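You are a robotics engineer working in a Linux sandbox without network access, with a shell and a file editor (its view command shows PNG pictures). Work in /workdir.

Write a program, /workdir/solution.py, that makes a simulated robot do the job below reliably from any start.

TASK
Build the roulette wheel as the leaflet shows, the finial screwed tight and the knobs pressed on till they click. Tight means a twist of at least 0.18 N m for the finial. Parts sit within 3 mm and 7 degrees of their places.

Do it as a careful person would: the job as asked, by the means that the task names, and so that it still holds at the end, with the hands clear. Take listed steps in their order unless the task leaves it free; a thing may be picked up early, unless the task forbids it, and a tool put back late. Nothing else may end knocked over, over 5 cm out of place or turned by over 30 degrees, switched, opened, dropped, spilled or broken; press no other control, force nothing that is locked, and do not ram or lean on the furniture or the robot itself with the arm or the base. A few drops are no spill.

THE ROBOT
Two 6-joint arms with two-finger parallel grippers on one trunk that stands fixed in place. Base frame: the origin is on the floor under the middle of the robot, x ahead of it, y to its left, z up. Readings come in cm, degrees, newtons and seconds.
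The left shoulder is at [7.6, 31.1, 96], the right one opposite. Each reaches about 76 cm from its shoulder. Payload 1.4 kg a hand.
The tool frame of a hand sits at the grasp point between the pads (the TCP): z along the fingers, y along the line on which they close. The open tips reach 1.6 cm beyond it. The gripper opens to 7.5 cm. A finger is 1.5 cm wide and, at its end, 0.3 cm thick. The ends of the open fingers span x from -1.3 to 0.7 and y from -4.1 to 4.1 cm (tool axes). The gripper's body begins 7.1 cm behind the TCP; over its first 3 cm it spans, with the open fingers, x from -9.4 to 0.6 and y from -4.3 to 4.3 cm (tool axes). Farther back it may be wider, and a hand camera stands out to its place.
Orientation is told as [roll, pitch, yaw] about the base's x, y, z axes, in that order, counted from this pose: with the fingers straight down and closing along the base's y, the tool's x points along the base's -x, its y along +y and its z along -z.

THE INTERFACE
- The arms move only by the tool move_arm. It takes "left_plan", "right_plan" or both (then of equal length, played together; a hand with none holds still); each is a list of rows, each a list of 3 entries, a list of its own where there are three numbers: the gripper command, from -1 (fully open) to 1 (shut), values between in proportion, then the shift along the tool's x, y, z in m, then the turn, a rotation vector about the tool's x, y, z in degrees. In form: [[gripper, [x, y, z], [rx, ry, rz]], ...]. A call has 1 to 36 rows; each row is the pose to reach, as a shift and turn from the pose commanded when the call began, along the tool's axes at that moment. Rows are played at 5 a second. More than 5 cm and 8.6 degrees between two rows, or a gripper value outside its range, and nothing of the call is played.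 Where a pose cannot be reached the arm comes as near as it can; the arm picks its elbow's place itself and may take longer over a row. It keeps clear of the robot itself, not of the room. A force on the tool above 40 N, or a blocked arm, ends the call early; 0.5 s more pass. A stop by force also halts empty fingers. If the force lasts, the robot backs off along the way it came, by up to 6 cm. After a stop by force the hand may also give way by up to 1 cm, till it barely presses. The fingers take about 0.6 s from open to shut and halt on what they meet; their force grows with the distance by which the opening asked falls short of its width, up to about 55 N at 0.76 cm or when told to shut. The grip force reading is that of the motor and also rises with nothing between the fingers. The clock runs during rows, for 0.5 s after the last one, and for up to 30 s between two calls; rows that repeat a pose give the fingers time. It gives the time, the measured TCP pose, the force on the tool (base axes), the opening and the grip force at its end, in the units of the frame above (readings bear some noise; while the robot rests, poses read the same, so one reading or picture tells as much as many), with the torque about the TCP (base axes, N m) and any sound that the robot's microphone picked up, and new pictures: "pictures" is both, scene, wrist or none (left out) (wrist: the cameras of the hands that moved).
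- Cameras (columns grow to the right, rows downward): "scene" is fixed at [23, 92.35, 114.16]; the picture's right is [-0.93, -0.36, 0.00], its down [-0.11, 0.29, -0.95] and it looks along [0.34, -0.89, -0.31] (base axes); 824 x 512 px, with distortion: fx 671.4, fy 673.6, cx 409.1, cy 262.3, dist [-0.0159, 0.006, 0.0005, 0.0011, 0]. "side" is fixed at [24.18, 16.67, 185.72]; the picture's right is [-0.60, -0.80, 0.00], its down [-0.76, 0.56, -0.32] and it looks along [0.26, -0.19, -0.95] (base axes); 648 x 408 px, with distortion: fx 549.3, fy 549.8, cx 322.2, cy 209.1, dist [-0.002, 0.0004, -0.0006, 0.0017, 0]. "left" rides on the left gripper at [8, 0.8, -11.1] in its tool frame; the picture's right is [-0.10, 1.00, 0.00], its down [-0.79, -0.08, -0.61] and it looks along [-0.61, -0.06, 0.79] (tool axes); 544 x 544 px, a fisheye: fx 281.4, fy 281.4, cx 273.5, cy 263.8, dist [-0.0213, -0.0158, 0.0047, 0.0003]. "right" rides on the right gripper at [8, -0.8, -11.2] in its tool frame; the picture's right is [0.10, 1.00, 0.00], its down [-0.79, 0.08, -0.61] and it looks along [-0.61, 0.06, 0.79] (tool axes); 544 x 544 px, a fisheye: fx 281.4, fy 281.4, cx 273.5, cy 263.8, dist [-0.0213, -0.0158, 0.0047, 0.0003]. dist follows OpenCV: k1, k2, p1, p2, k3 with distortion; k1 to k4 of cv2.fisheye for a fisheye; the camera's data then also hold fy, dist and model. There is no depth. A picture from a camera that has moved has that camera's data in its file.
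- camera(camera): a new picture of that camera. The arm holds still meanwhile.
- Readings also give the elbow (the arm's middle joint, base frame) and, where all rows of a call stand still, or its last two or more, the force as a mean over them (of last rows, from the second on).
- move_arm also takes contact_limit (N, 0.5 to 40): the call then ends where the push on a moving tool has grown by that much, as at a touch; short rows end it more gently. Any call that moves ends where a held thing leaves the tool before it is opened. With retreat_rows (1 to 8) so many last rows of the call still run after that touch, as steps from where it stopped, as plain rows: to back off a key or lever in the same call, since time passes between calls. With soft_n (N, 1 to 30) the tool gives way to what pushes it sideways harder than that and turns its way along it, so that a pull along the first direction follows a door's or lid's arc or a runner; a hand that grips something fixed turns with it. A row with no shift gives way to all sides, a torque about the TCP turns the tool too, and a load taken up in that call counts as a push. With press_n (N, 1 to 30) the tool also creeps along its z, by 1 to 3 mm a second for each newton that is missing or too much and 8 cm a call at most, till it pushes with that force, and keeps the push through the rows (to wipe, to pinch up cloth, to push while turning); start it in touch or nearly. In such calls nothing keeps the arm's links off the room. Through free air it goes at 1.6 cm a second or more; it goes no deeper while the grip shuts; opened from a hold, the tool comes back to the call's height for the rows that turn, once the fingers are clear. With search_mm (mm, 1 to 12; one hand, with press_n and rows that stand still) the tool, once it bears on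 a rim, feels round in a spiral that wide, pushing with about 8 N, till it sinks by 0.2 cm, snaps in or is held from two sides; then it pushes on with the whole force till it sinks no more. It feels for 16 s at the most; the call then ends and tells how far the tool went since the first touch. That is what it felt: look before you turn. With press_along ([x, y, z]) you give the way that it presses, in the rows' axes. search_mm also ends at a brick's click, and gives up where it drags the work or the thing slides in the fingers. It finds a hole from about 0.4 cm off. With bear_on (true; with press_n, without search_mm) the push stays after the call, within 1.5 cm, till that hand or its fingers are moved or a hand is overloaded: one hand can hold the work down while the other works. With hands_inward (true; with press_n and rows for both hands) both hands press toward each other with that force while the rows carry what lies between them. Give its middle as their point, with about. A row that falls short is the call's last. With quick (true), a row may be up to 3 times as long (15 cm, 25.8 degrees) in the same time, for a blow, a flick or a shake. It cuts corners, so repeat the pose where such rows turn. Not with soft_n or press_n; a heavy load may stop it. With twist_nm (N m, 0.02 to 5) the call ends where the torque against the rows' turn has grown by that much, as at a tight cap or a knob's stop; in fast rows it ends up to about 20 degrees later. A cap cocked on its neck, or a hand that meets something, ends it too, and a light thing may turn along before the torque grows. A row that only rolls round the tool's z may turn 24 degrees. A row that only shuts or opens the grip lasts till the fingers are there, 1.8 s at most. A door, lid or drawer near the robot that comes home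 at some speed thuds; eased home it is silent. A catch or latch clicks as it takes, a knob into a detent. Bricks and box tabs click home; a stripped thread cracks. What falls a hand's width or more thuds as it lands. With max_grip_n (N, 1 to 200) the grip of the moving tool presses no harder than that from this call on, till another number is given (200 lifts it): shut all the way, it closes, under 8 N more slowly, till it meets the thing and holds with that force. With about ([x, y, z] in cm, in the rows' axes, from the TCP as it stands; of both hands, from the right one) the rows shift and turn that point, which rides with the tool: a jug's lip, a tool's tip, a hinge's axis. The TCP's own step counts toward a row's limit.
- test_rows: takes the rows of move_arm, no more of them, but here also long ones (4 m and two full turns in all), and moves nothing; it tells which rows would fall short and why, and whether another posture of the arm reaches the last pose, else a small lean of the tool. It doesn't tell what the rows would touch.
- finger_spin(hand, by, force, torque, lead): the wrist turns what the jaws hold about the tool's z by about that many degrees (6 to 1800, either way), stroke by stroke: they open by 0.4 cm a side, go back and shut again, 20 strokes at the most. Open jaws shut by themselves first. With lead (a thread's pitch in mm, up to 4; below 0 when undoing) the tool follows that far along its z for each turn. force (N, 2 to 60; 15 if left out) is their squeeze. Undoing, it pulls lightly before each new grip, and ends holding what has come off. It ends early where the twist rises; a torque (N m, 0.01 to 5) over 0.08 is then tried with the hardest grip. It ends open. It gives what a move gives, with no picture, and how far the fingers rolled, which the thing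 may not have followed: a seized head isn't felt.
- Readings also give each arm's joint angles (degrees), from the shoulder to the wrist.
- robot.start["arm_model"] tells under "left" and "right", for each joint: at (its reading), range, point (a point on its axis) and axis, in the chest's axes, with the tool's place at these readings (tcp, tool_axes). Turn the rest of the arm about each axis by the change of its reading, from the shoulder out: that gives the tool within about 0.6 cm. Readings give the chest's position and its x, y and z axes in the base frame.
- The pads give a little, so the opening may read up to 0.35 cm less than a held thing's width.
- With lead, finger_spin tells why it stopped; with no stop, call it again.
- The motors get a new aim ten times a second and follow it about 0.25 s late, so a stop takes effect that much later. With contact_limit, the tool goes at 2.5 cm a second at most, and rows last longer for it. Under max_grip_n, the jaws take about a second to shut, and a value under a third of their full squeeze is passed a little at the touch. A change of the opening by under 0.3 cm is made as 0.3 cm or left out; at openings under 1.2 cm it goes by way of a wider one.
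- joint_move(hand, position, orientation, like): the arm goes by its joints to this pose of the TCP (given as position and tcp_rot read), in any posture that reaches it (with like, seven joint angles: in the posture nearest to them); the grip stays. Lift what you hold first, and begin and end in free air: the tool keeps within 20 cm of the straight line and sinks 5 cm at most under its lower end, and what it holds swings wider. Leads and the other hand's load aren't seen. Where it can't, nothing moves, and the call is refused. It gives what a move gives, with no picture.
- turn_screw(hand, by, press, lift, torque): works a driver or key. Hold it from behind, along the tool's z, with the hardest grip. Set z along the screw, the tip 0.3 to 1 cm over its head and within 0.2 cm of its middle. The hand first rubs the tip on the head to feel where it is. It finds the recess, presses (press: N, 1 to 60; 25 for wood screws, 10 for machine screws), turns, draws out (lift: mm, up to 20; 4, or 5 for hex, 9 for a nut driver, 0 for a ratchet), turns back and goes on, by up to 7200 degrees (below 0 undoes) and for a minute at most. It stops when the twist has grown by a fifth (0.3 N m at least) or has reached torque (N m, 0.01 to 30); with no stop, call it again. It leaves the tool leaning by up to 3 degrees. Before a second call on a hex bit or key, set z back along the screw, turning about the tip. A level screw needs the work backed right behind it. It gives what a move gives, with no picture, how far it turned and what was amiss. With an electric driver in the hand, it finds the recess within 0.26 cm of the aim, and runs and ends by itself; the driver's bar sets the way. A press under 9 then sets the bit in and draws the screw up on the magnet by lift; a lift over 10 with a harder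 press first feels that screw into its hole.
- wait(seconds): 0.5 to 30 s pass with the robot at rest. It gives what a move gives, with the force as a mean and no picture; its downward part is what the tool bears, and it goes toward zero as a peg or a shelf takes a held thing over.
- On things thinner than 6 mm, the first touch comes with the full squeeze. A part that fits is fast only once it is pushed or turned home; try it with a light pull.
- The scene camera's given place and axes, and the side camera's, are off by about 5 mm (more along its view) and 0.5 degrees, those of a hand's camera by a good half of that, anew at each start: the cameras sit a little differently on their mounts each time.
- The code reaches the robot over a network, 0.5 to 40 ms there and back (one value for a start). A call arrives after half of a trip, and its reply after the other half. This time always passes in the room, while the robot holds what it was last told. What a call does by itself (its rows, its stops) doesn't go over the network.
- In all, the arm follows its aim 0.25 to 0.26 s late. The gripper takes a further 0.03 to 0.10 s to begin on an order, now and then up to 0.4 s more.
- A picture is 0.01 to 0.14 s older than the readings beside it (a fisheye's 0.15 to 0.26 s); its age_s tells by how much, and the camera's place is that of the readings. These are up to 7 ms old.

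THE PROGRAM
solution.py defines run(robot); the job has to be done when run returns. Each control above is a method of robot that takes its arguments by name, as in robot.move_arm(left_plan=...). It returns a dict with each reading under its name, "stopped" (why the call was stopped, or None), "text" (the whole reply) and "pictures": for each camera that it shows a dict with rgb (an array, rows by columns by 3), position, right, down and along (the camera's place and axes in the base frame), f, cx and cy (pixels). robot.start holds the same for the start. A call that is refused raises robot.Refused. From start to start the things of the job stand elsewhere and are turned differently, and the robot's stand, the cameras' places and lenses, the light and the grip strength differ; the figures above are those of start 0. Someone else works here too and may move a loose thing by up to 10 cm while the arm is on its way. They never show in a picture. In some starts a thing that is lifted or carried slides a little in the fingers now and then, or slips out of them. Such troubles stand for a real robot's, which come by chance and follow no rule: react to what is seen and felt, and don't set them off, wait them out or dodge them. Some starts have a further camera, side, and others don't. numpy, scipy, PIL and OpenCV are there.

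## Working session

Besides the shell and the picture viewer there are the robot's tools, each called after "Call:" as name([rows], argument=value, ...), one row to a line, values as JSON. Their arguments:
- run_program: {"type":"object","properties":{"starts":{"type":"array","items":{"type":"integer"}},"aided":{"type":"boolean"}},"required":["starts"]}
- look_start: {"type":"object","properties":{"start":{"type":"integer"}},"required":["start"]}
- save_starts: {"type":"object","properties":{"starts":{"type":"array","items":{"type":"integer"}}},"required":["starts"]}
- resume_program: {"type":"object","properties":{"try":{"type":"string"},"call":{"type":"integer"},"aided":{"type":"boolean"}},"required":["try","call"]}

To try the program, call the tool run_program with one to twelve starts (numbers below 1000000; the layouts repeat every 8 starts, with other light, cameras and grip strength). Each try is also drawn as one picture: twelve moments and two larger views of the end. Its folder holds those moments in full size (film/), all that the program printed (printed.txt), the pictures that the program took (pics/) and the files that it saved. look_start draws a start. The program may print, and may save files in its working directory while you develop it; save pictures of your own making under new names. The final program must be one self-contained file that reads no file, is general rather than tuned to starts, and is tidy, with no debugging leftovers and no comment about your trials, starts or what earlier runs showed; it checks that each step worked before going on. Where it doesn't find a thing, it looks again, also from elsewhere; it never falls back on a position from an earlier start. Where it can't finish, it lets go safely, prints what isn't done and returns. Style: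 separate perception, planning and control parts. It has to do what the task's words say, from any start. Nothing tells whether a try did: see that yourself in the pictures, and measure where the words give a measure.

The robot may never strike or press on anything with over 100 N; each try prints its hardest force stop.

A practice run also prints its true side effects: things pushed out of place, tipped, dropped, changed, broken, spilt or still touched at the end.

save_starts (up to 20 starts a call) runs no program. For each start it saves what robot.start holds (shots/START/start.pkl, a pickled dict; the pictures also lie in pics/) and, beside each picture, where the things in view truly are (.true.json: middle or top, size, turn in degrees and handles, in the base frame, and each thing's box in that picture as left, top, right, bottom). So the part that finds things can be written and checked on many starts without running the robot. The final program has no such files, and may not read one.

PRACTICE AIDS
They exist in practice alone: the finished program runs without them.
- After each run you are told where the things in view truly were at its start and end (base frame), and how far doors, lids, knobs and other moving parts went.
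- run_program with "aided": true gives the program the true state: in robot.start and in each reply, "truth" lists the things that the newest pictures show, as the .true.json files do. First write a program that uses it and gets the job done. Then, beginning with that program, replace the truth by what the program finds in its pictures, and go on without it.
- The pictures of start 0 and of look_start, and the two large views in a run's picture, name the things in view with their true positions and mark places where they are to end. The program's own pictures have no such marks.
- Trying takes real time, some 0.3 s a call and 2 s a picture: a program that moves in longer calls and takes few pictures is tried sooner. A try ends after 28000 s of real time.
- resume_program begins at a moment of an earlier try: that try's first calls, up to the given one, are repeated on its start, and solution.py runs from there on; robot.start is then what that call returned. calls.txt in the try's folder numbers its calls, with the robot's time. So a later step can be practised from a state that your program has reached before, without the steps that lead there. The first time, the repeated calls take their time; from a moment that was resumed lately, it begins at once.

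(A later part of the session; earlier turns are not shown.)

```bash
cd /workdir; cat src/00_head.py src/10_geometry.py
```

```text
"""Builds the roulette wheel with two arms, guided by the hand cameras.

Lengths are in cm and angles in radians; a pose is a 4 x 4 matrix in the base frame.
The file has five parts: geometry, models, perception, planning and control.
"""
import itertools
import math
from contextlib import suppress
from dataclasses import dataclass, field
from functools import cached_property, lru_cache

import cv2
import numpy as np
from scipy.optimize import linear_sum_assignment
from scipy.spatial import ConvexHull
from scipy.spatial.transform import Rotation

DEG = math.pi / 180
SIDES = ("left", "right")
AHEAD, UP = np.array([1.0, 0.0, 0.0]), np.array([0.0, 0.0, 1.0])


class Trouble(Exception):
    """A step cannot be done as things stand."""
# ======================================================================================
# Geometry
# ======================================================================================

def rot_x(angle):
    c, s = math.cos(angle), math.sin(angle)
    return np.array([[1, 0, 0], [0, c, -s], [0, s, c]])


def rot_y(angle):
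    c, s = math.cos(angle), math.sin(angle)
    return np.array([[c, 0, s], [0, 1, 0], [-s, 0, c]])


def rot_z(angle):
    c, s = math.cos(angle), math.sin(angle)
    return np.array([[c, -s, 0], [s, c, 0], [0, 0, 1]])


def rotation(vector):
    return cv2.Rodrigues(np.asarray(vector, float))[0]


def rotation_vector(matrix):
    cosine = (np.trace(matrix) - 1) / 2
    if cosine < -0.9:
        return Rotation.from_matrix(matrix).as_rotvec()
    axis = np.array([matrix[2, 1] - matrix[1, 2], matrix[0, 2] - matrix[2, 0], matrix[1, 0] - matrix[0, 1]]) / 2
    sine = math.sqrt(axis @ axis)
    return axis * (math.atan2(sine, cosine) / sine) if sine > 1e-12 else axis


def frame(place=(0, 0, 0), axes=None):
    pose = np.eye(4)
    pose[:3, 3] = place
    if axes is not None:
        pose[:3, :3] = axes
    return pose


def upright(place, yaw=0.0):
    return frame(place, rot_z(yaw))


def inverse(pose):
    return frame(-pose[:3, 3] @ pose[:3, :3], pose[:3, :3].T)


def carry(pose, points):
    """Takes points from the pose's own axes to the outer ones."""
    return np.asarray(points) @ pose[:3, :3].T + pose[:3, 3]


def localise(pose, points):
    """Takes points from the outer axes to the pose's own."""
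    return (np.asarray(points) - pose[:3, 3]) @ pose[:3, :3]


def nudged(pose, step):
    """Shifts a pose by step[:3] and turns it about its origin by step[3:], in the outer axes."""
    return frame(pose[:3, 3] + step[:3], rotation(step[3:]) @ pose[:3, :3])


def step_between(start, end):
    return np.concatenate([end[:3, 3] - start[:3, 3], rotation_vector(end[:3, :3] @ start[:3, :3].T)])


def shifted(pose, shift):
    return frame(pose[:3, 3] + shift, pose[:3, :3])


def raised(pose, height):
    return shifted(pose, height * UP)


def swung(pose, centre, angle):
    """Turns a pose about the vertical through a point."""
    return upright(centre, angle) @ shifted(pose, -np.asarray(centre))


def yaw_of(pose):
    return math.atan2(pose[1, 0] - pose[0, 1], pose[0, 0] + pose[1, 1])


def tilt_of(pose):
    return math.acos(min(1.0, max(-1.0, pose[2, 2])))


def wrapped(angle, period=2 * math.pi):
    return (angle + period / 2) % period - period / 2


def heading(vector):
    return math.atan2(vector[1], vector[0])


def direction(angle):
    return np.array([math.cos(angle), math.sin(angle), 0.0])


def length(vector):
    return float(np.linalg.norm(vector))


def unit(vectors):
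    return vectors / (np.linalg.norm(vectors, axis=-1, keepdims=True) + 1e-12)


def apart(first, second):
    """The level distance between two poses."""
    return length(first[:2, 3] - second[:2, 3])


def spread(shift, height, tilt, yaw):
    """The covariance of a pose that is known to within these amounts."""
    return np.diag(np.square([shift, shift, height, tilt, tilt, yaw]))


def spread_in(axes, deviations):
    """The covariance of a pose from its six deviations along and about the given axes."""
    both = np.kron(np.eye(2), axes)
    return both @ np.diag(np.square(deviations)) @ both.T


# ---- solids --------------------------------------------------------------------------
# A solid tells how far points are from it and which lines of sight it cuts, and it gives
# the edges seen from an eye as rows of (point, tangent, colour step across the edge).
# Its lumps are sets of points whose hulls together make up its silhouette, less what
# shows through both ends of its bore.

ANY_STEP = (0, 0, 0)


def edge_rows(points, tangents, step=ANY_STEP):
    rows = np.empty((len(points), 9))
    rows[:, :3], rows[:, 3:6], rows[:, 6:] = points, tangents, step
    return rows


def line_edge(start, end, spacing, step=ANY_STEP):
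    start, end = np.asarray(start, float), np.asarray(end, float)
    count = max(1, round(length(end - start) / spacing) - 1)
    along = np.arange(1, count + 1)[:, None] / (count + 1)
    return edge_rows(start + along * (end - start), unit(end - start), step)


def ring_edge(radius, height, spacing, step=ANY_STEP):
    angles = np.linspace(0, 2 * math.pi, int(np.clip(2 * math.pi * radius / spacing, 8, 140)), endpoint=False)
    c, s = np.cos(angles), np.sin(angles)
    return edge_rows(np.c_[radius * c, radius * s, height + 0 * c], np.c_[-s, c, 0 * c], step)


class Lathe:
    """A solid of revolution. Its outline of (radius, height) runs outward along the bottom.

    rings are the corners of the outline that show as edges, limbs those that show only against
    the background, and flanks the stretches that do so.
    """

    def __init__(self, outline, rings=(), flanks=(), limbs=()):
        self.outline = np.array(outline, float)
        self.rings, self.flanks, self.limbs = rings, flanks, limbs
        self.radius, self.top = self.outline.max(axis=0)
        self.bottom = self.outline[:, 1].min()
        self.cell = 0.02 if self.radius < 4 else 0.04
        self.corners = np.vstack([ring_edge(radius, height, 1.5)[:, :3] for radius, height in self.outline])
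        self.lumps = [np.vstack([ring_edge(radius, height, 0.3 + radius / 8)[:, :3] for radius, height in pair])
                      for pair in zip(self.outline, self.outline[1:]) if pair[1][1] > pair[0][1]]
        self.bore = [ring_edge(radius, height, 0.2)[:, :3] for radius, height in self.outline[[0, -1]] if radius]

    @cached_property
    def grid(self):
        corners = np.round(((self.outline - (0, self.bottom - 1)) / self.cell) * 16).astype(np.int32)
        solid = np.zeros(corners.max(axis=0)[::-1] // 16 + round(1 / self.cell), np.uint8)
        cv2.fillPoly(solid, [corners], 1, shift=4)
        outside, inside = (cv2.distanceTransform(part, cv2.DIST_L2, 0) for part in (1 - solid, solid))
        return (outside - np.maximum(inside - 1, 0)) * self.cell

    def distance(self, points):
        rows, columns = self.grid.shape
        column = np.hypot(points[..., 0], points[..., 1]) / self.cell
        row = (points[..., 2] - self.bottom + 1) / self.cell
        near_column, near_row = np.minimum(column, columns - 1), np.clip(row, 0, rows - 1)
        near = self.grid[(near_row + 0.5).astype(int), (near_column + 0.5).astype(int)]
        beyond = np.hypot(column - near_column, row - near_row) * self.cell
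        return np.where(beyond > 0, np.maximum(np.hypot(near, beyond), beyond + 0.98), near)

    def cuts(self, points, eye, margin):
        rays = eye - points
        far = np.linalg.norm(rays, axis=1)
        rays /= far[:, None]
        half = (self.top - self.bottom) / 2
        offset = points - (0, 0, self.bottom + half)
        middle = -(offset * rays).sum(axis=1)
        chord = np.sqrt(np.maximum(middle ** 2 - (offset ** 2).sum(axis=1) + self.radius ** 2 + half ** 2 + 0.3, 0))
        travelled, far = np.maximum(middle - chord, 0.12), np.minimum(far, middle + chord)
        cut = np.zeros(len(points), bool)
        live = np.flatnonzero(travelled < far)
        for _ in range(40):
            if not len(live):
                break
            free = self.distance(points[live] + travelled[live, None] * rays[live]) - margin
            cut[live] = free < 0
            travelled[live] += np.maximum(free, 0.1)
            live = live[(free >= 0) & (travelled[live] < far[live])]
        return cut

    def edges(self, eye, spacing):
        found = [ring_edge(*self.outline[index], spacing) for index in self.rings]
        for index in self.limbs:
            rows = ring_edge(*self.outline[index], spacing)
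            out = unit(rows[:, :2]) @ eye[:2] - self.outline[index, 0]
            facing = [rise * out > run * (eye[2] - rows[:, 2])
                      for run, rise in np.diff(self.outline[index - 1:index + 2], axis=0)]
            found.append(rows[facing[0] != facing[1]])
        for index in self.flanks:
            (low_r, low_z), (high_r, high_z) = self.outline[index:index + 2]
            cosine = (low_r + (high_r - low_r) * (eye[2] - low_z) / (high_z - low_z)) / (length(eye[:2]) + 1e-9)
            if abs(cosine) < 0.9:
                for side in (-1, 1):
                    out = direction(heading(eye) + side * math.acos(cosine))
                    found.append(line_edge(low_r * out + low_z * UP, high_r * out + high_z * UP, spacing))
        return found


class Convex:
    """The hull of some corners; lines are the pairs of corners that show as edges."""

    def __init__(self, corners, lines=()):
        self.corners, self.lines = np.array(corners, float), lines
        self.planes = np.unique(ConvexHull(self.corners).equations.round(6), axis=0)
        self.box, self.lumps, self.bore = (self.corners.min(axis=0), self.corners.max(axis=0)), [self.corners], []

    def distance(self, points):
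        beyond = np.linalg.norm(points - np.clip(points, *self.box), axis=-1)
        faces = (points @ self.planes[:, :3].T + self.planes[:, 3]).max(axis=-1)
        return np.where(faces > 0, np.maximum(faces, beyond), faces)

    def cuts(self, points, eye, margin):
        here = points @ self.planes[:, :3].T + self.planes[:, 3] - margin
        there = self.planes[:, :3] @ eye + self.planes[:, 3] - margin
        crossing = here / (here - there + 1e-12)
        enter = np.where(here > 0, np.where(there > 0, np.inf, crossing), 0).max(axis=1)
        leave = np.where((here <= 0) & (there > 0), crossing, 1).min(axis=1)
        return enter < leave

    def edges(self, eye, spacing):
        return [line_edge(self.corners[a], self.corners[b], spacing) for a, b in self.lines]


def box(xs, ys, zs, lines=()):
    return Convex(list(itertools.product(xs, ys, zs)), lines)


class Shape:
    """A thing made of placed solids; marks(spacing) gives further edges on its surface."""

    def __init__(self, solids, marks=None):
        self.solids = [item if isinstance(item, tuple) else (item, np.eye(4)) for item in solids]
        self.marks = marks
        self.corners = np.vstack([carry(place, solid.corners) for solid, place in self.solids])
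        self.lumps = [carry(place, lump) for solid, place in self.solids for lump in solid.lumps]
        self.bore = self.solids[0][0].bore
        self.extent = np.linalg.norm(self.corners, axis=1).max()

    def distance(self, points):
        return np.min([solid.distance(localise(place, points)) for solid, place in self.solids], axis=0)

    def cuts(self, points, eye, margin):
        return np.any([solid.cuts(localise(place, points), localise(place, eye), margin)
                       for solid, place in self.solids], axis=0)

    def edges(self, eye, spacing):
        """The edges that the shape itself does not hide from the eye."""
        found = list(self.marks(spacing)) if self.marks else []
        for solid, place in self.solids:
            for rows in solid.edges(localise(place, eye), spacing):
                found.append(edge_rows(carry(place, rows[:, :3]), rows[:, 3:6] @ place[:3, :3].T, rows[:, 6:]))
        rows = np.vstack(found)
        return rows[~self.cuts(rows[:, :3], eye, -0.015)]
```

```bash
cd /workdir; cat src/70_cell.py src/80_fitter.py
```

```text
class Cell:
    """The two arms, how they get about, and how they look round."""

    def __init__(self, robot):
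        self.link, self.world = Link(robot), World()
        self.arms = [Arm(self.link, side) for side in SIDES]
        self.arms[0].other, self.arms[1].other = self.arms[::-1]
        self.surveys = 0

    def travel(self, arm, pose, floor=0.0):
        space, arm.lag = Space(self.world, arm, floor=floor, margin=0.3), 0.3 * arm.lag
        path = space.route(arm.hand, pose, max(arm.gap, arm.opening), arm.grip)
        arm.follow(path, 3.0 if arm.grip else 4.5)

    def go(self, arm, pose, opening=None, floor=0.0, within=0.6):
        """Brings a hand to a pose, with the other arm out of the way, and opens it there as wanted."""
        self.park(arm.other, floor)
        self.travel(arm, pose, floor)
        arm.opening = arm.opening if opening is None else opening
        arm.settle(pose, within, within)

    def park(self, arm, floor=0.0):
        if not arm.parked:
            lean = np.clip(hand_lean(arm.hand) if arm.grip else 0, 5 * DEG, 40 * DEG)
            self.travel(arm, parking_pose(arm.model.base, lean), floor)
            arm.parked = True

    def rise(self, arm, height):
        arm.settle(Space(self.world, arm).highest(arm.hand, height), 0.6, 0.6)

    def get_clear(self, arm):
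        """Stops a hand pushing and raises it off the work; if that cannot be, it steps to where there is most room."""
        try:
            arm.relax()
            if not arm.grip and arm.opening == 0 and arm.gap > 0.3:
                arm.set_grip(arm.gap + 1.5)
            if arm.hand[2, 3] < self.world.height + 17:
                self.rise(arm, 4)
        except Missing:
            raise
        except Trouble:
            arm.play([arm.aim_for(Space(self.world, arm).roomiest(arm.hand, arm.gap, arm.grip))])

    def shots_from(self, arm, poses, floor=0.0, openings=(OPEN, 5.5, 3.5)):
        """Takes a picture at each of some poses that the hand can get to."""
        for pose, opening in zip(poses, itertools.cycle(openings)):
            try:
                self.go(arm, pose, opening, floor, within=np.inf)
            except Trouble:
                note("no shot", sys.exc_info()[1])
                continue
            yield arm.shoot()

    def overview(self):
        self.surveys += 1
        return [shot for arm in self.arms if not arm.grip
                for shot in self.shots_from(arm, survey_poses(arm.model.base, self.surveys - 1))]

    def survey(self):
        """Looks over the table with both hands and learns the arms' errors from the bowl."""
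        for arm in sorted(self.arms, key=lambda arm: abs(arm.hand[1, 3])):
            self.park(arm)
        shots, sightings = [], []
        while not sightings:
            if self.surveys == 3:
                raise Trouble("the bowl is nowhere to be seen")
            shots = self.overview()
            for arm in self.arms:
                arm.model.sight_fingers([shot for shot in shots if shot.model is arm.model])
            sightings = list(filter(None, map(sight_bowl, shots)))
        self.learn(shots, sightings)
        for arm in self.arms:
            poses = calibration_poses(Space(self.world, arm, floor=11), self.world.bowl.pose, 6)
            for shot in self.shots_from(arm, poses, floor=11):
                shots.append(shot)
                sightings += filter(None, [sight_bowl(shot, self.world.bowl.pose)])
        if self.learn(shots, sightings) > 1:
            self.world.take_stock(self.overview())

    def learn(self, shots, sightings):
        """Sets up the arms' models and the world anew; gives the number of places where the bowl has stood."""
        result, world = calibrate_allowing_a_move(sightings), self.world
        for model, errors in result.errors.items():
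            model.errors = errors
        world.bowl = Thing(A_BOWL, result.bowls[-1])
        world.height, world.things = world.bowl.point[2], [world.bowl]
        note("learn", len(sightings), result.cost, np.round(result.misfits, 1), world.bowl.point, yaw_of(world.bowl.pose) / DEG, len(result.bowls))
        for arm in self.arms:
            arm.model.cloth = cloth_round([shot.view() for shot in shots if shot.model is arm.model], world.bowl.pose)
        world.take_stock(shots)
        return len(result.bowls)

    def find_bowl(self, shots):
        """Takes the bowl's pose from the first of some shots that shows it well; gives False if none does."""
        bowl = self.world.bowl
        for shot in shots:
            sighting = sight_bowl(shot, bowl.pose, self.world.filled(A_DEFLECTOR))
            if sighting and length(sighting.bowl[:3, 3] - shot.view().eye) < 48:
                note("bowl", step_between(bowl.pose, sighting.bowl) / np.repeat([1, DEG], 3))
                bowl.place = upright((*sighting.bowl[:2, 3], self.world.height), yaw_of(sighting.bowl))
                return True
        return False

    def seek_bowl(self):
        """Looks for the bowl from above its last place, with a free hand, and then from farther off."""
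        for arm in sorted(self.arms, key=lambda arm: length(self.world.bowl.point - arm.model.base)):
            if not arm.grip:
                poses = calibration_poses(Space(self.world, arm, floor=13), self.world.bowl.pose, 3)
                if self.find_bowl(self.shots_from(arm, poses + survey_poses(arm.model.base, 0), floor=13)):
                    return
        raise Trouble("the bowl is nowhere to be seen")
class Fitter:
    """Takes parts and puts them down or into their seats, checking each step."""

    RUBS = ((0.1, 0.3, 1.0), (0.3, 0.5, 1.0), (0.5, 0.7, 1.0), (0.7, 0.2, 2.0), (0.3, 0.9, 3.0))
    PROBES = ((0.07, 0), (0.22, 0), (-0.1, 0), (0.07, 0.17), (0.07, -0.17))

    def __init__(self, cell):
        self.cell, self.world = cell, cell.world

    def look(self, arm, *trackers, yaws=(0.0,)):
        """Takes a picture, and finds in it what the hand holds and the tracked things."""
        shot = arm.shoot()
        if arm.grip:
            if not arm.grip.update(shot.view(past_load=False)):
                raise Trouble(f"the {arm.grip.kind.name} sits askew in the fingers")
            shot.load = (arm.grip.kind.shape, arm.grip.pose)
        view = shot.view()
        for tracker in trackers:
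            if not tracker.update(view, yaws):
                raise Missing(tracker.thing)
            tracker.thing.found_at(tracker.pose)
        return view

    def approach(self, grasp):
        """Brings the open hand round a loose part, looking as it comes down."""
        arm, part = grasp.arm, grasp.thing
        space = Space(self.world, arm, part, without=[part], margin=0)
        tracker = Tracker(self.world, part, spread(0.7, 0.3, (3 if part.fallen else 0.4) * DEG, 4 * DEG))
        if behind_plate(arm.model.eye(raised(grasp.pose, 3)), part.point):
            for pose in close_poses(Space(self.world, arm), part, 2):
                self.cell.go(arm, pose, OPEN)
                self.look(arm, tracker)
        self.cell.go(arm, space.highest(grasp.pose, 5), grasp.hold.opening)
        if part.on:
            view = self.look(arm, Tracker(self.world, part.on, tracker.doubt))
            tracker = Tracker(self.world, part, spread(0.2, 0.15, 0.6 * DEG, 3 * DEG))
            if not tracker.update(view):
                raise Missing(part)
            part.found_at(tracker.pose)
        else:
            self.look(arm, tracker)
        if not tracker.sightings:
            raise Missing(part)
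        arm.settle(space.highest(grasp.pose, min(part.kind.height - part.kind.tip_height, 2) + 0.5), 0.25, 0.4)
        self.look(arm, tracker)
        arm.settle(grasp.pose)
        self.look(arm, tracker)

    def take(self, grasp):
        """Closes the hand on a loose part and lifts it; a grip that is not as it should be is taken anew."""
        arm, part, kind, hold = grasp.arm, grasp.thing, grasp.thing.kind, grasp.hold
        for allowed in (0.3, 0.4, 0.6):
            self.approach(grasp)
            arm.set_grip(0)
            note("closed", kind.name, arm.gap, step_between(grasp.pose, arm.hand)[:3])
            if abs(arm.gap - kind.gap + kind.width - hold.width) < 0.3 and abs(arm.hand[2, 3] - grasp.pose[2, 3]) < allowed:
                break
            arm.set_grip(hold.opening)
        else:
            self.cell.rise(arm, 3)
            raise Missing(part)
        held = inverse(arm.hand) @ part.pose
        held[1, 3] = 0
        self.world.things.remove(part)
        arm.grip = Grip(kind, hold.width, held, held, part)
        self.cell.rise(arm, 2)
        self.look(arm)

    def let_go(self, arm, thing):
        """Opens the hand, leaving a thing behind, and draws back a little."""
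        opening, arm.grip = arm.grip.width + 1.4, None
        self.world.things.append(thing)
        arm.relax()
        arm.set_grip(opening)
        self.cell.rise(arm, min(thing.kind.height - thing.kind.tip_height, 2) + 1)

    @staticmethod
    def hand_for(grasp, place):
        """The hand's pose that has its part, as it truly sits in the fingers, at a place."""
        hold = inverse(grasp.arm.grip.pose)
        turn = wrapped(hand_yaw(grasp.hold.pose) - hand_yaw(hold))
        if grasp.thing.kind is A_DEFLECTOR and grasp.thing.on:
            turn = round(turn / math.pi) * math.pi
        return place @ upright((0, 0, 0), turn) @ hold

    def put(self, grasp):
        if grasp.thing.on is None:
            self.set_down(grasp)
        else:
            self.seat(grasp)

    def set_down(self, grasp):
        """Puts the held part on the table."""
        arm, place = grasp.arm, grasp.thing
        self.cell.go(arm, raised(self.hand_for(grasp, place.pose), 2))
        arm.grip.update(arm.shoot().view(past_load=False))
        pose = self.hand_for(grasp, place.pose)
        arm.settle(raised(pose, 0.9), 0.2, 0.3)
        arm.feel(line_between(raised(pose, 0.9), raised(pose, -0.6), 0.17), 0, place.point)
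        left_at = arm.hand @ arm.grip.pose
        note("set down", place.kind.name, step_between(place.pose, left_at)[:3], tilt_of(left_at) / DEG)
        if tilt_of(place.pose) < 1.5 * RIGHTS_ITSELF:
            left_at = upright(left_at[:3, 3] - (place.point[2] - self.world.height) * UP, yaw_of(left_at))
        self.let_go(arm, Thing(place.kind, left_at))

    def seat(self, grasp):
        """Lowers the held part into its seat, lets go, and sees that it sits there."""
        arm, seat, kind = grasp.arm, grasp.thing, grasp.thing.kind
        spins = np.array([0, -8, 8, -16, 16] if kind is A_KNOB else [0]) * DEG
        tracker = Tracker(self.world, seat.on, spread(0.5, 0.3, 0.4 * DEG, (4 if kind is A_KNOB else 2) * DEG))

        def hand():
            mouth = tracker.pose @ raised(seat.place, kind.entry)
            return self.hand_for(grasp, upright(mouth[:3, 3] - kind.entry * UP, yaw_of(mouth)))

        self.cell.go(arm, Space(self.world, arm).highest(hand(), kind.entry + (3.3 if kind is A_DEFLECTOR else 2.2)))
        self.look(arm, tracker, yaws=spins)
        for ahead, aside in self.PROBES if kind is A_KNOB else [(0, 0)] * (3 if kind is A_DEFLECTOR else 1):
            arm.settle(raised(hand(), kind.entry + 0.7), 0.15, 0.3)
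            self.look(arm, tracker, yaws=spins)
            pose = self.enter(arm, shifted(hand(), rot_z(hand_yaw(hand())) @ (ahead, aside, 0)), kind)
            if pose is not None:
                break
            tracker.doubt = tracker.doubt + spread(0.05, 0.05, 0.2 * DEG, (4 if kind is A_KNOB else 1) * DEG)
        else:
            raise Trouble(f"the {kind.name} does not go into its seat")
        if kind is A_KNOB:
            self.click_on(arm, pose, seat)
        elif kind is A_FINIAL:
            self.start_thread(arm, pose, seat)
        yaw = yaw_of(arm.hand @ arm.grip.pose) - yaw_of(seat.on.pose)
        part = Thing(kind, seat.place if kind is A_DEFLECTOR else upright(seat.place[:3, 3], yaw), seat.on)
        self.let_go(arm, part)
        if kind is not A_KNOB:
            self.confirm(arm, part, tracker)

    def enter(self, arm, pose, kind):
        """Feels the held part down to a pose; where it stands on a rim or jams, it is rubbed round till it sinks.

        Gives the pose at which it went in, or None.
        """
        point, rubs = (pose @ arm.grip.pose)[:3, 3], list(self.RUBS[:{A_KNOB: 1, A_DEFLECTOR: 3}.get(kind)])
        arm.settle(raised(pose, kind.entry + 0.45), 0.1, 0.3)
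        arm.feel(line_between(raised(pose, kind.entry + 0.45), raised(pose, kind.entry - 0.5), 0.12), 0, point)
        before = np.inf
        while (height := arm.hand[2, 3] - pose[2, 3]) > min(0.27, 0.45 * kind.entry):
            note("enter", kind.name, height, arm.hand[:2, 3] - pose[:2, 3], len(rubs))
            if height < kind.entry - 0.6:
                pose = shifted(pose, (arm.hand[:3, 3] - pose[:3, 3]) * (1, 1, 0))
            if height < min(before - 0.25, kind.entry - 0.3):
                arm.feel(line_between(raised(pose, height), raised(pose, max(height - 1.5, -0.1)), 0.17), 1.0, point)
            elif rubs:
                first, last, push = rubs.pop(0)
                arm.feel(spiral(raised(pose, height - 0.2), first, last), push, point)
            elif height < min(0.5, 0.42 * kind.entry):
                break
            else:
                return None
            before = height
        note("entered", kind.name, height, arm.hand[:2, 3] - pose[:2, 3], len(rubs))
        return shifted(pose, (arm.hand[:3, 3] - pose[:3, 3]) * (1, 1, 0))

    def click_on(self, arm, pose, seat):
        """Presses the held knob on till it clicks, going with the rotor as that tips."""
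        link, rotor = self.cell.link, seat.on.on
        strength, link.sounds = arm.model.strength(pose, seat.point), ""
        for force, share in zip((3, 6, 9, 13, 16, 19, 22, 25), (0, 0.45, 1, 1, 1, 1, 1, 1)):
            if "snap" not in link.sounds and force < strength + 3:
                tipped = rotor_tipped(rotor, seat.point, share * ROTOR_PLAY)
                arm.press(tipped @ pose, -min(force, strength) * tipped[:3, 2], carry(tipped, seat.point))
                note("press", force, strength, step_between(pose, arm.hand) / np.repeat([1, DEG], 3), link.sounds)
        arm.press(tipped @ pose, -3 * UP, seat.point)
        arm.press(pose, 0 * UP, seat.point)
        if "snap" not in link.sounds:
            raise Trouble("a knob does not click on")

    def start_thread(self, arm, pose, seat):
        """Gives the finial its first part of a turn before it is let go."""
        space = Space(self.world, arm, seat)
        poses = [swung(raised(pose, -0.35), seat.point, -turn * DEG) for turn in range(6, 121, 6)]
        poses = list(itertools.takewhile(lambda pose: space.room(raised(pose, 0.35), 3.8, reserve=4 * DEG) > 0, poses))
        arm.play([arm.aim_for(pose) for pose in poses + poses[-1:] * 2])

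    def confirm(self, arm, part, tracker):
        """Sees that a part that has been let go sits in its seat; if that is in doubt, it has to be sought."""
        view = arm.shoot().view()
        tracker.doubt = tracker.doubt + spread(0.1, 0.1, 0.3 * DEG, 0.5 * DEG)
        tracker.update(view)
        expected = tracker.pose @ part.place
        match = locate(view, part.kind.shape, expected, spread(0.1, 0.3, 3 * DEG, 3 * DEG), self.world.blockers(part))
        step = step_between(expected, match.pose)
        note("confirm", part.kind.name, match.score, match.share, step / np.repeat([1, DEG], 3))
        if match.score < 0.65 or length(step[:3]) > 0.5 or length(step[3:5]) > 7 * DEG:
            self.world.things.remove(part)
            raise Missing(Thing(part.kind, part.pose), "does not seem to sit in its seat")
```

```bash
cd /workdir; cat src/85_turner.py src/90_job.py
```

```text
class Turner:
    """Turns the finial, the rotor by it, and the bowl by its rim."""

    def __init__(self, cell, fitter):
        self.cell, self.world, self.fitter = cell, cell.world, fitter
        self.idle_twist, self.tries = 0.0, 0

    def surround(self, arm, finial, yaw, lean, tipped=np.eye(4)):
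        """Brings the open hand round the finial; gives a function from the hand's yaw to its pose there."""
        tracker = Tracker(self.world, finial, spread(0.4, 0.3, 0.8 * DEG, 1 * DEG), tipped @ finial.pose)

        def hand(yaw):
            return frame(tracker.pose[:3, 3], tipped[:3, :3]) @ grasp_pose(A_FINIAL, np.eye(4), yaw, lean)

        space = Space(self.world, arm)
        self.cell.travel(arm, space.highest(hand(yaw), 4.5))
        arm.opening = A_FINIAL.opening + 0.4
        for rise in (4, 1.6, 0):
            arm.settle(space.highest(hand(yaw), rise), 0.12 + 0.1 * rise, 0.15 + 0.1 * rise)
            if not tracker.update(arm.shoot().view()):
                raise Missing(finial)
        return hand, tracker

    @staticmethod
    def grip_finial(arm):
        arm.set_grip(0)
        if abs(arm.gap - A_FINIAL.gap) > 0.3:
            raise Trouble("the fingers have missed the finial")

    def run_down(self, finial):
        """Screws the finial down stroke by stroke, until it must be seated and the rotor turns with it."""
        stroke = plan_stroke(self.world, self.cell.arms, finial, 130 * DEG)
        arm, ends, twists = stroke.arm, [], []
        note("stroke", arm.side, stroke.lean / DEG, stroke.first / DEG, stroke.last / DEG)
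        self.cell.park(arm.other)
        hand, tracker = self.surround(arm, finial, stroke.last, stroke.lean)
        for yaw in (stroke.last, stroke.first):
            arm.follow([hand(between) for between in np.linspace(hand_yaw(arm.hand), yaw, 30)], 2)
            arm.settle(hand(yaw))
            tracker.doubt = tracker.doubt + spread(0.12, 0.04, 0.3 * DEG, 0.1 * DEG)
            tracker.update(arm.shoot().view())
            ends.append(np.r_[yaw, tracker.pose[:3, 3]])
        finial.found_at(tracker.pose)
        steps = np.linspace(ends[1], ends[0], 2 + int(stroke.span / (7.5 * DEG)))
        start = finial.place[2, 3]

        def aims(rows, push=0.0):
            height = finial.place[2, 3] - start - push
            return [arm.aim_for(grasp_pose(A_FINIAL, frame(row[1:] + height * UP), row[0], stroke.lean)) for row in rows]

        turns = (start - FINIAL_TIGHT) / THREAD_PITCH + 1.3
        for _ in range(math.ceil(turns * 2 * math.pi / stroke.span)):
            self.grip_finial(arm)
            arm.play(aims([*steps, steps[-1]], push=0.3))
            twists.append(arm.twist)
            note("stroke", arm.twist, arm.gap, step_between(hand(stroke.last), arm.hand) / np.repeat([1, DEG], 3))
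            lowest = max(FINIAL_TIGHT, finial.place[2, 3] - THREAD_PITCH * stroke.span / (2 * math.pi))
            finial.place = raised(finial.place, lowest - finial.place[2, 3])
            arm.play(aims(steps[-1:]))
            arm.set_grip(A_FINIAL.opening)
            arm.play(aims([*steps[::-1], steps[0]]))
        self.idle_twist = max(0.0, float(np.median(twists)))
        self.cell.rise(arm, 4)

    def tighten(self, finial):
        """Tightens the finial while the other hand holds the rotor down on the bowl."""
        stroke = plan_stroke(self.world, self.cell.arms, finial, 100 * DEG)
        brakes, self.tries = plan_brakes(self.world, stroke, finial), self.tries + 1
        if not brakes:
            raise Trouble("the other hand cannot hold the rotor")
        brake = brakes[3 * (self.tries - 1) % len(brakes)]
        worker, helper, rotor = stroke.arm, stroke.arm.other, finial.on
        self.cell.go(helper, raised(brake.pose, 3), 0)
        seen = Tracker(self.world, rotor, spread(0.6, 0.3, 0.4 * DEG, 1 * DEG))
        if not seen.update(helper.shoot().view()):
            raise Missing(rotor)
        shift = seen.pose[:3, 3] - rotor.point
        pose, point, tipped = shifted(brake.pose, shift), brake.point + shift, rotor_tipped(rotor, brake.point)
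        helper.settle(raised(pose, 0.7), 0.2, 0.3)
        forces = np.linspace(0, min(brake.strength, 14), 5)
        for force in forces[1:]:
            helper.press(raised(pose, -0.4), -force * UP, point)
        note("braking", forces[-1], step_between(pose, helper.hand) / np.repeat([1, DEG], 3))
        try:
            self.world.finial_tight = self.twist_home(finial, brake.stroke, tipped)
            self.cell.rise(worker, 4)
            self.cell.park(worker)
        finally:
            for force in forces[2::-1]:
                helper.press(pose, -force * UP, point)
        self.cell.rise(helper, 3)
        if not self.world.finial_tight:
            raise Trouble("the finial does not come tight")

    def twist_home(self, finial, stroke, tipped):
        """Turns in small steps until the twist is well above what is asked; gives False if it never is."""
        arm, yaws = stroke.arm, np.arange(stroke.first, stroke.last - 0.01, -5 * DEG)
        hand, _ = self.surround(arm, finial, stroke.first, stroke.lean, tipped)
        for earlier_strokes in range(5):
            arm.settle(hand(stroke.first))
            self.grip_finial(arm)
            twists = [0.0]
            for yaw in yaws[1:]:
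                arm.play([arm.aim_for(hand(yaw))] * 3)
                twists.append(arm.twist - self.idle_twist)
                if ample := np.mean(twists[-3:]) > 0.29 or twists[-1] > 0.42:
                    break
            note("twists", self.idle_twist, np.array(twists))
            arm.relax()
            arm.set_grip(A_FINIAL.opening + 0.4)
            if ample or (earlier_strokes and np.median(twists[-7:]) > 0.21):
                return True
            arm.follow([hand(back) for back in yaws[::-1]], 2)
        return False

    def spin(self, finial, angle):
        """Spins the rotor clockwise by its tight finial."""
        stroke = plan_stroke(self.world, self.cell.arms, finial, angle)
        arm, cross = stroke.arm, self.world.fitted(A_CROSS)[0]
        note("spin", arm.side, angle / DEG, stroke.span / DEG, stroke.lean / DEG)
        self.cell.park(arm.other)
        hand, _ = self.surround(arm, finial, stroke.first, stroke.lean)
        self.grip_finial(arm)
        arm.follow([hand(yaw) for yaw in np.linspace(stroke.first, stroke.last, 30)], 2)
        arm.set_grip(A_FINIAL.opening)
        cross.place = swung(cross.place, cross.place[:3, 3], -stroke.span)
        self.cell.rise(arm, 4)

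    def find_cross(self):
        """Sees how the cross, with the knobs that it has so far, is turned."""
        cross, shape = self.world.fitted(A_CROSS)[0], cross_with_knobs(self.world.filled(A_KNOB))
        arm = min(self.cell.arms, key=lambda arm: length(cross.point - arm.model.base))
        doubt, blockers = spread(0.4, 0.3, 0.5 * DEG, 30 * DEG), as_blockers(self.world.fitted(A_FINIAL), 0.05)
        for pose in close_poses(Space(self.world, arm), cross, 4):
            self.cell.go(arm, pose, OPEN)
            view = arm.shoot().view()
            matches = [locate(view, shape, swung(cross.pose, cross.point, quarter * DEG), doubt, blockers,
                              np.arange(-45, 45, 5) * DEG) for quarter in (0, 90, 180, 270)]
            match = max(matches, key=lambda match: match.score + 0.04 * (match is matches[0]))
            note("cross", np.array([m.score for m in matches]), step_between(cross.pose, match.pose) / np.repeat([1, DEG], 3))
            if match.score > 0.72:
                cross.found_at(match.pose)
                return
        raise Missing(self.world.bowl)

    def shift_bowl(self, shift):
        """Takes the bowl by its rim and slides it."""
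        arm, bowl = shift.arm, self.world.bowl
        note("shift", arm.side, shift.bearing / DEG, shift.way, step_between(bowl.pose, shift.goal) / np.repeat([1, DEG], 3))
        tracker = Tracker(self.world, bowl, spread(0.5, 0.3, 0.4 * DEG, 2 * DEG))
        self.cell.go(arm, raised(rim_pose(bowl.pose, shift.bearing, shift.way), 3), RIM_OPENING)
        self.fitter.look(arm, tracker)
        pose = rim_pose(bowl.pose, shift.bearing, shift.way)
        hold = inverse(bowl.pose) @ pose
        arm.settle(pose, 0.25, 0.25)
        arm.set_grip(0)
        if not 1.5 < arm.gap < 2.5:
            raise Trouble("the fingers have missed the bowl's rim")
        goal = shifted(shift.goal, (bowl.point[2] - shift.goal[2, 3]) * UP)
        arm.follow([place @ hold for place in line_between(bowl.pose, goal, 0.5, 2 * DEG)], 0.8)
        arm.relax()
        arm.set_grip(RIM_OPENING)
        moved = arm.hand @ inverse(hold)
        bowl.place = upright((*moved[:2, 3], self.world.height), yaw_of(moved))
        self.cell.rise(arm, 4)
        self.cell.seek_bowl()
class Job:
    """Builds the wheel in the leaflet's order, and picks up the thread again after a setback."""

    MOST_SETBACKS, MOST_SHIFTS = 20, 10

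    def __init__(self, robot):
        self.cell = Cell(robot)
        self.world, self.arms = self.cell.world, self.cell.arms
        self.fitter = Fitter(self.cell)
        self.turner, self.seeker = Turner(self.cell, self.fitter), Seeker(self.cell)
        self.setbacks = self.shifts = 0
        self.cross_seen = False

    def build(self):
        if self.world.bowl is None:
            self.cell.survey()
        trouble = None
        while self.world.still_to_fit() or not self.world.finial_tight:
            mark(self)
            try:
                if trouble:
                    trouble, cause = None, trouble
                    self.recover(cause)
                self.advance()
            except Trouble as new:
                note("TROUBLE", new, where())
                trouble, self.setbacks = new, self.setbacks + 1
                if self.setbacks > self.MOST_SETBACKS:
                    raise

    def advance(self):
        """Does the next piece of work."""
        kind = (self.world.still_to_fit() + [A_KNOB])[0]
        holder = next((arm for arm in self.arms if arm.grip), None)
        if holder:
            self.finish_carry(holder)
        elif kind is not A_DEFLECTOR and not middle_is_handy(self.world, self.arms) and self.draw_bowl_in():
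            pass
        elif kind is A_KNOB and not self.world.finial_tight:
            self.screw()
        elif kind is not A_KNOB or self.present_pin():
            self.fetch(kind)

    def fetch(self, kind):
        """Takes a loose part toward its seat, unless the bowl has to be moved or the part stood up first."""
        loose = self.world.loose(kind)
        if not loose:
            return self.seeker.search_table(kind)
        plan = plan_carry(self.world, self.arms, kind, 0.5)
        if kind is A_DEFLECTOR and plan.cost > FAIR_COST and any(part.on for part in loose) and self.turn_slots_near():
            return
        if not plan.take:
            plan = cheapest(plan_righting(self.world, self.arms, part) for part in loose if part.fallen)
        if not plan.take:
            plan = plan_carry(self.world, self.arms, kind, -0.05)
        if not plan.take:
            return self.make_room(loose[0])
        note("PLAN", kind.name, plan.take.arm.side, "%.1f" % plan.cost, "lean %.0f yaws %.0f %.0f" % (hand_lean(plan.take.pose) / DEG, hand_yaw(plan.take.pose) / DEG, hand_yaw(plan.put.pose) / DEG), plan.take.thing.point[:2], plan.put.thing.point)
        self.attempt(self.fitter.take, plan.take)
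        self.attempt(self.fitter.put, plan.put)

    def attempt(self, action, grasp):
        """Takes or puts a part; a pose of the hand at which that fails is shunned from then on."""
        try:
            action(grasp)
        except Trouble:
            self.world.failed_poses.append(grasp.pose)
            raise

    def finish_carry(self, arm):
        """Brings a part that is already in a hand to a seat, or else back to where it can be gripped anew."""
        grip, tries = arm.grip, arm.grip.setbacks
        grip.setbacks += 1
        seats = self.world.open_seats(grip.kind) if tries < 2 and not grip.home.fallen else []
        places = bare_places(self.world, grip.home, [arm], arm.hand[:3, 3], 12)
        for choice in (seats, [grip.home] if grip.home.on and tries < 3 else [], places[tries % 3::3], [grip.home]):
            grasp = plan_put(self.world, arm, choice)
            if grasp:
                return self.attempt(self.fitter.put, grasp)
        raise Trouble(f"there is no place to put the {grip.kind.name}")

    def shift_bowl(self, awkwardness, turns):
        shift = plan_shift(self.world, self.arms, awkwardness, turns) if self.shifts < self.MOST_SHIFTS else None
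        if shift:
            self.shifts += 1
            self.turner.shift_bowl(shift)
        return shift is not None

    def turn_slots_near(self):
        part = self.world.loose(A_DEFLECTOR)[0]
        arm = min(self.arms, key=lambda arm: length(part.root.point - arm.model.base))
        return self.shift_bowl(slots_awkwardness(arm, self.world.open_seats(A_DEFLECTOR)), np.arange(-60, 61, 15) * DEG)

    def worker(self):
        """The arm that is nearer to the bowl and to the knobs."""
        points = [knob.point for knob in self.world.loose(A_KNOB)] + [self.world.bowl.point] * 4
        return min(self.arms, key=lambda arm: length(np.mean(points, axis=0) - arm.model.base))

    def draw_bowl_in(self):
        return self.shift_bowl(middle_awkwardness(self.worker()), np.array([0, -15, 15]) * DEG)

    def make_room(self, part):
        """Slides the bowl away from a part that cannot be taken as it lies close beside it."""
        beside = 15 < apart(part.pose, self.world.bowl.pose) < 24
        if not (beside and self.shift_bowl(crowding(part, self.worker()), np.array([0, -15, 15]) * DEG)):
            raise Missing(part, "is where no arm can take it from")

    def screw(self):
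        finial, self.cross_seen = self.world.fitted(A_FINIAL)[0], False
        if finial.place[2, 3] > FINIAL_TIGHT + 0.01:
            self.turner.run_down(finial)
        elif self.turner.tries < 2 or not self.draw_bowl_in():
            self.turner.tighten(finial)

    def present_pin(self):
        """Gives True once the cross has been seen with an empty pin where a hand can press hard enough."""
        if not self.cross_seen:
            self.turner.find_cross()
            self.cross_seen = True
        angle = plan_spin(self.world, self.arms)
        if angle:
            self.cross_seen = False
            self.turner.spin(self.world.fitted(A_FINIAL)[0], angle)
        return not angle

    def back_off(self):
        """Takes both hands off the work; a part that is held stays held."""
        for arm in sorted(self.arms, key=lambda arm: -arm.hand[2, 3]):
            if not arm.parked:
                self.cell.get_clear(arm)

    def recover(self, trouble):
        """Brings what is known up to date after a setback."""
        self.back_off()
        self.cross_seen = False
        if not isinstance(trouble, Missing):
            return
        thing = trouble.thing
        if thing.root is self.world.bowl:
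            self.cell.seek_bowl()
        elif thing.kind is A_TRAY:
            self.seeker.take_stock()
        else:
            self.world.things = [other for other in self.world.things if other is not thing]
            self.seeker.find(thing.kind, thing.point)

    def stand_down(self):
        """Puts down what is held and takes the hands clear."""
        for arm in self.arms:
            for _ in range(2):
                try:
                    if arm.grip:
                        arm.grip.setbacks = 2
                        self.finish_carry(arm)
                    self.cell.park(arm)
                except Trouble:
                    with suppress(Trouble):
                        self.back_off()

    def left_undone(self):
        undone = [kind.name for kind in self.world.still_to_fit()]
        return undone + ["tightening the finial"] * (not self.world.finial_tight)


def run(robot):
    job = Job(robot)
    try:
        job.build()
    except Trouble as trouble:
        print(f"Stopped, as {trouble}. Not done: {', '.join(job.left_undone())}.")
    else:
        print("The wheel is built.")
    job.stand_down()
```

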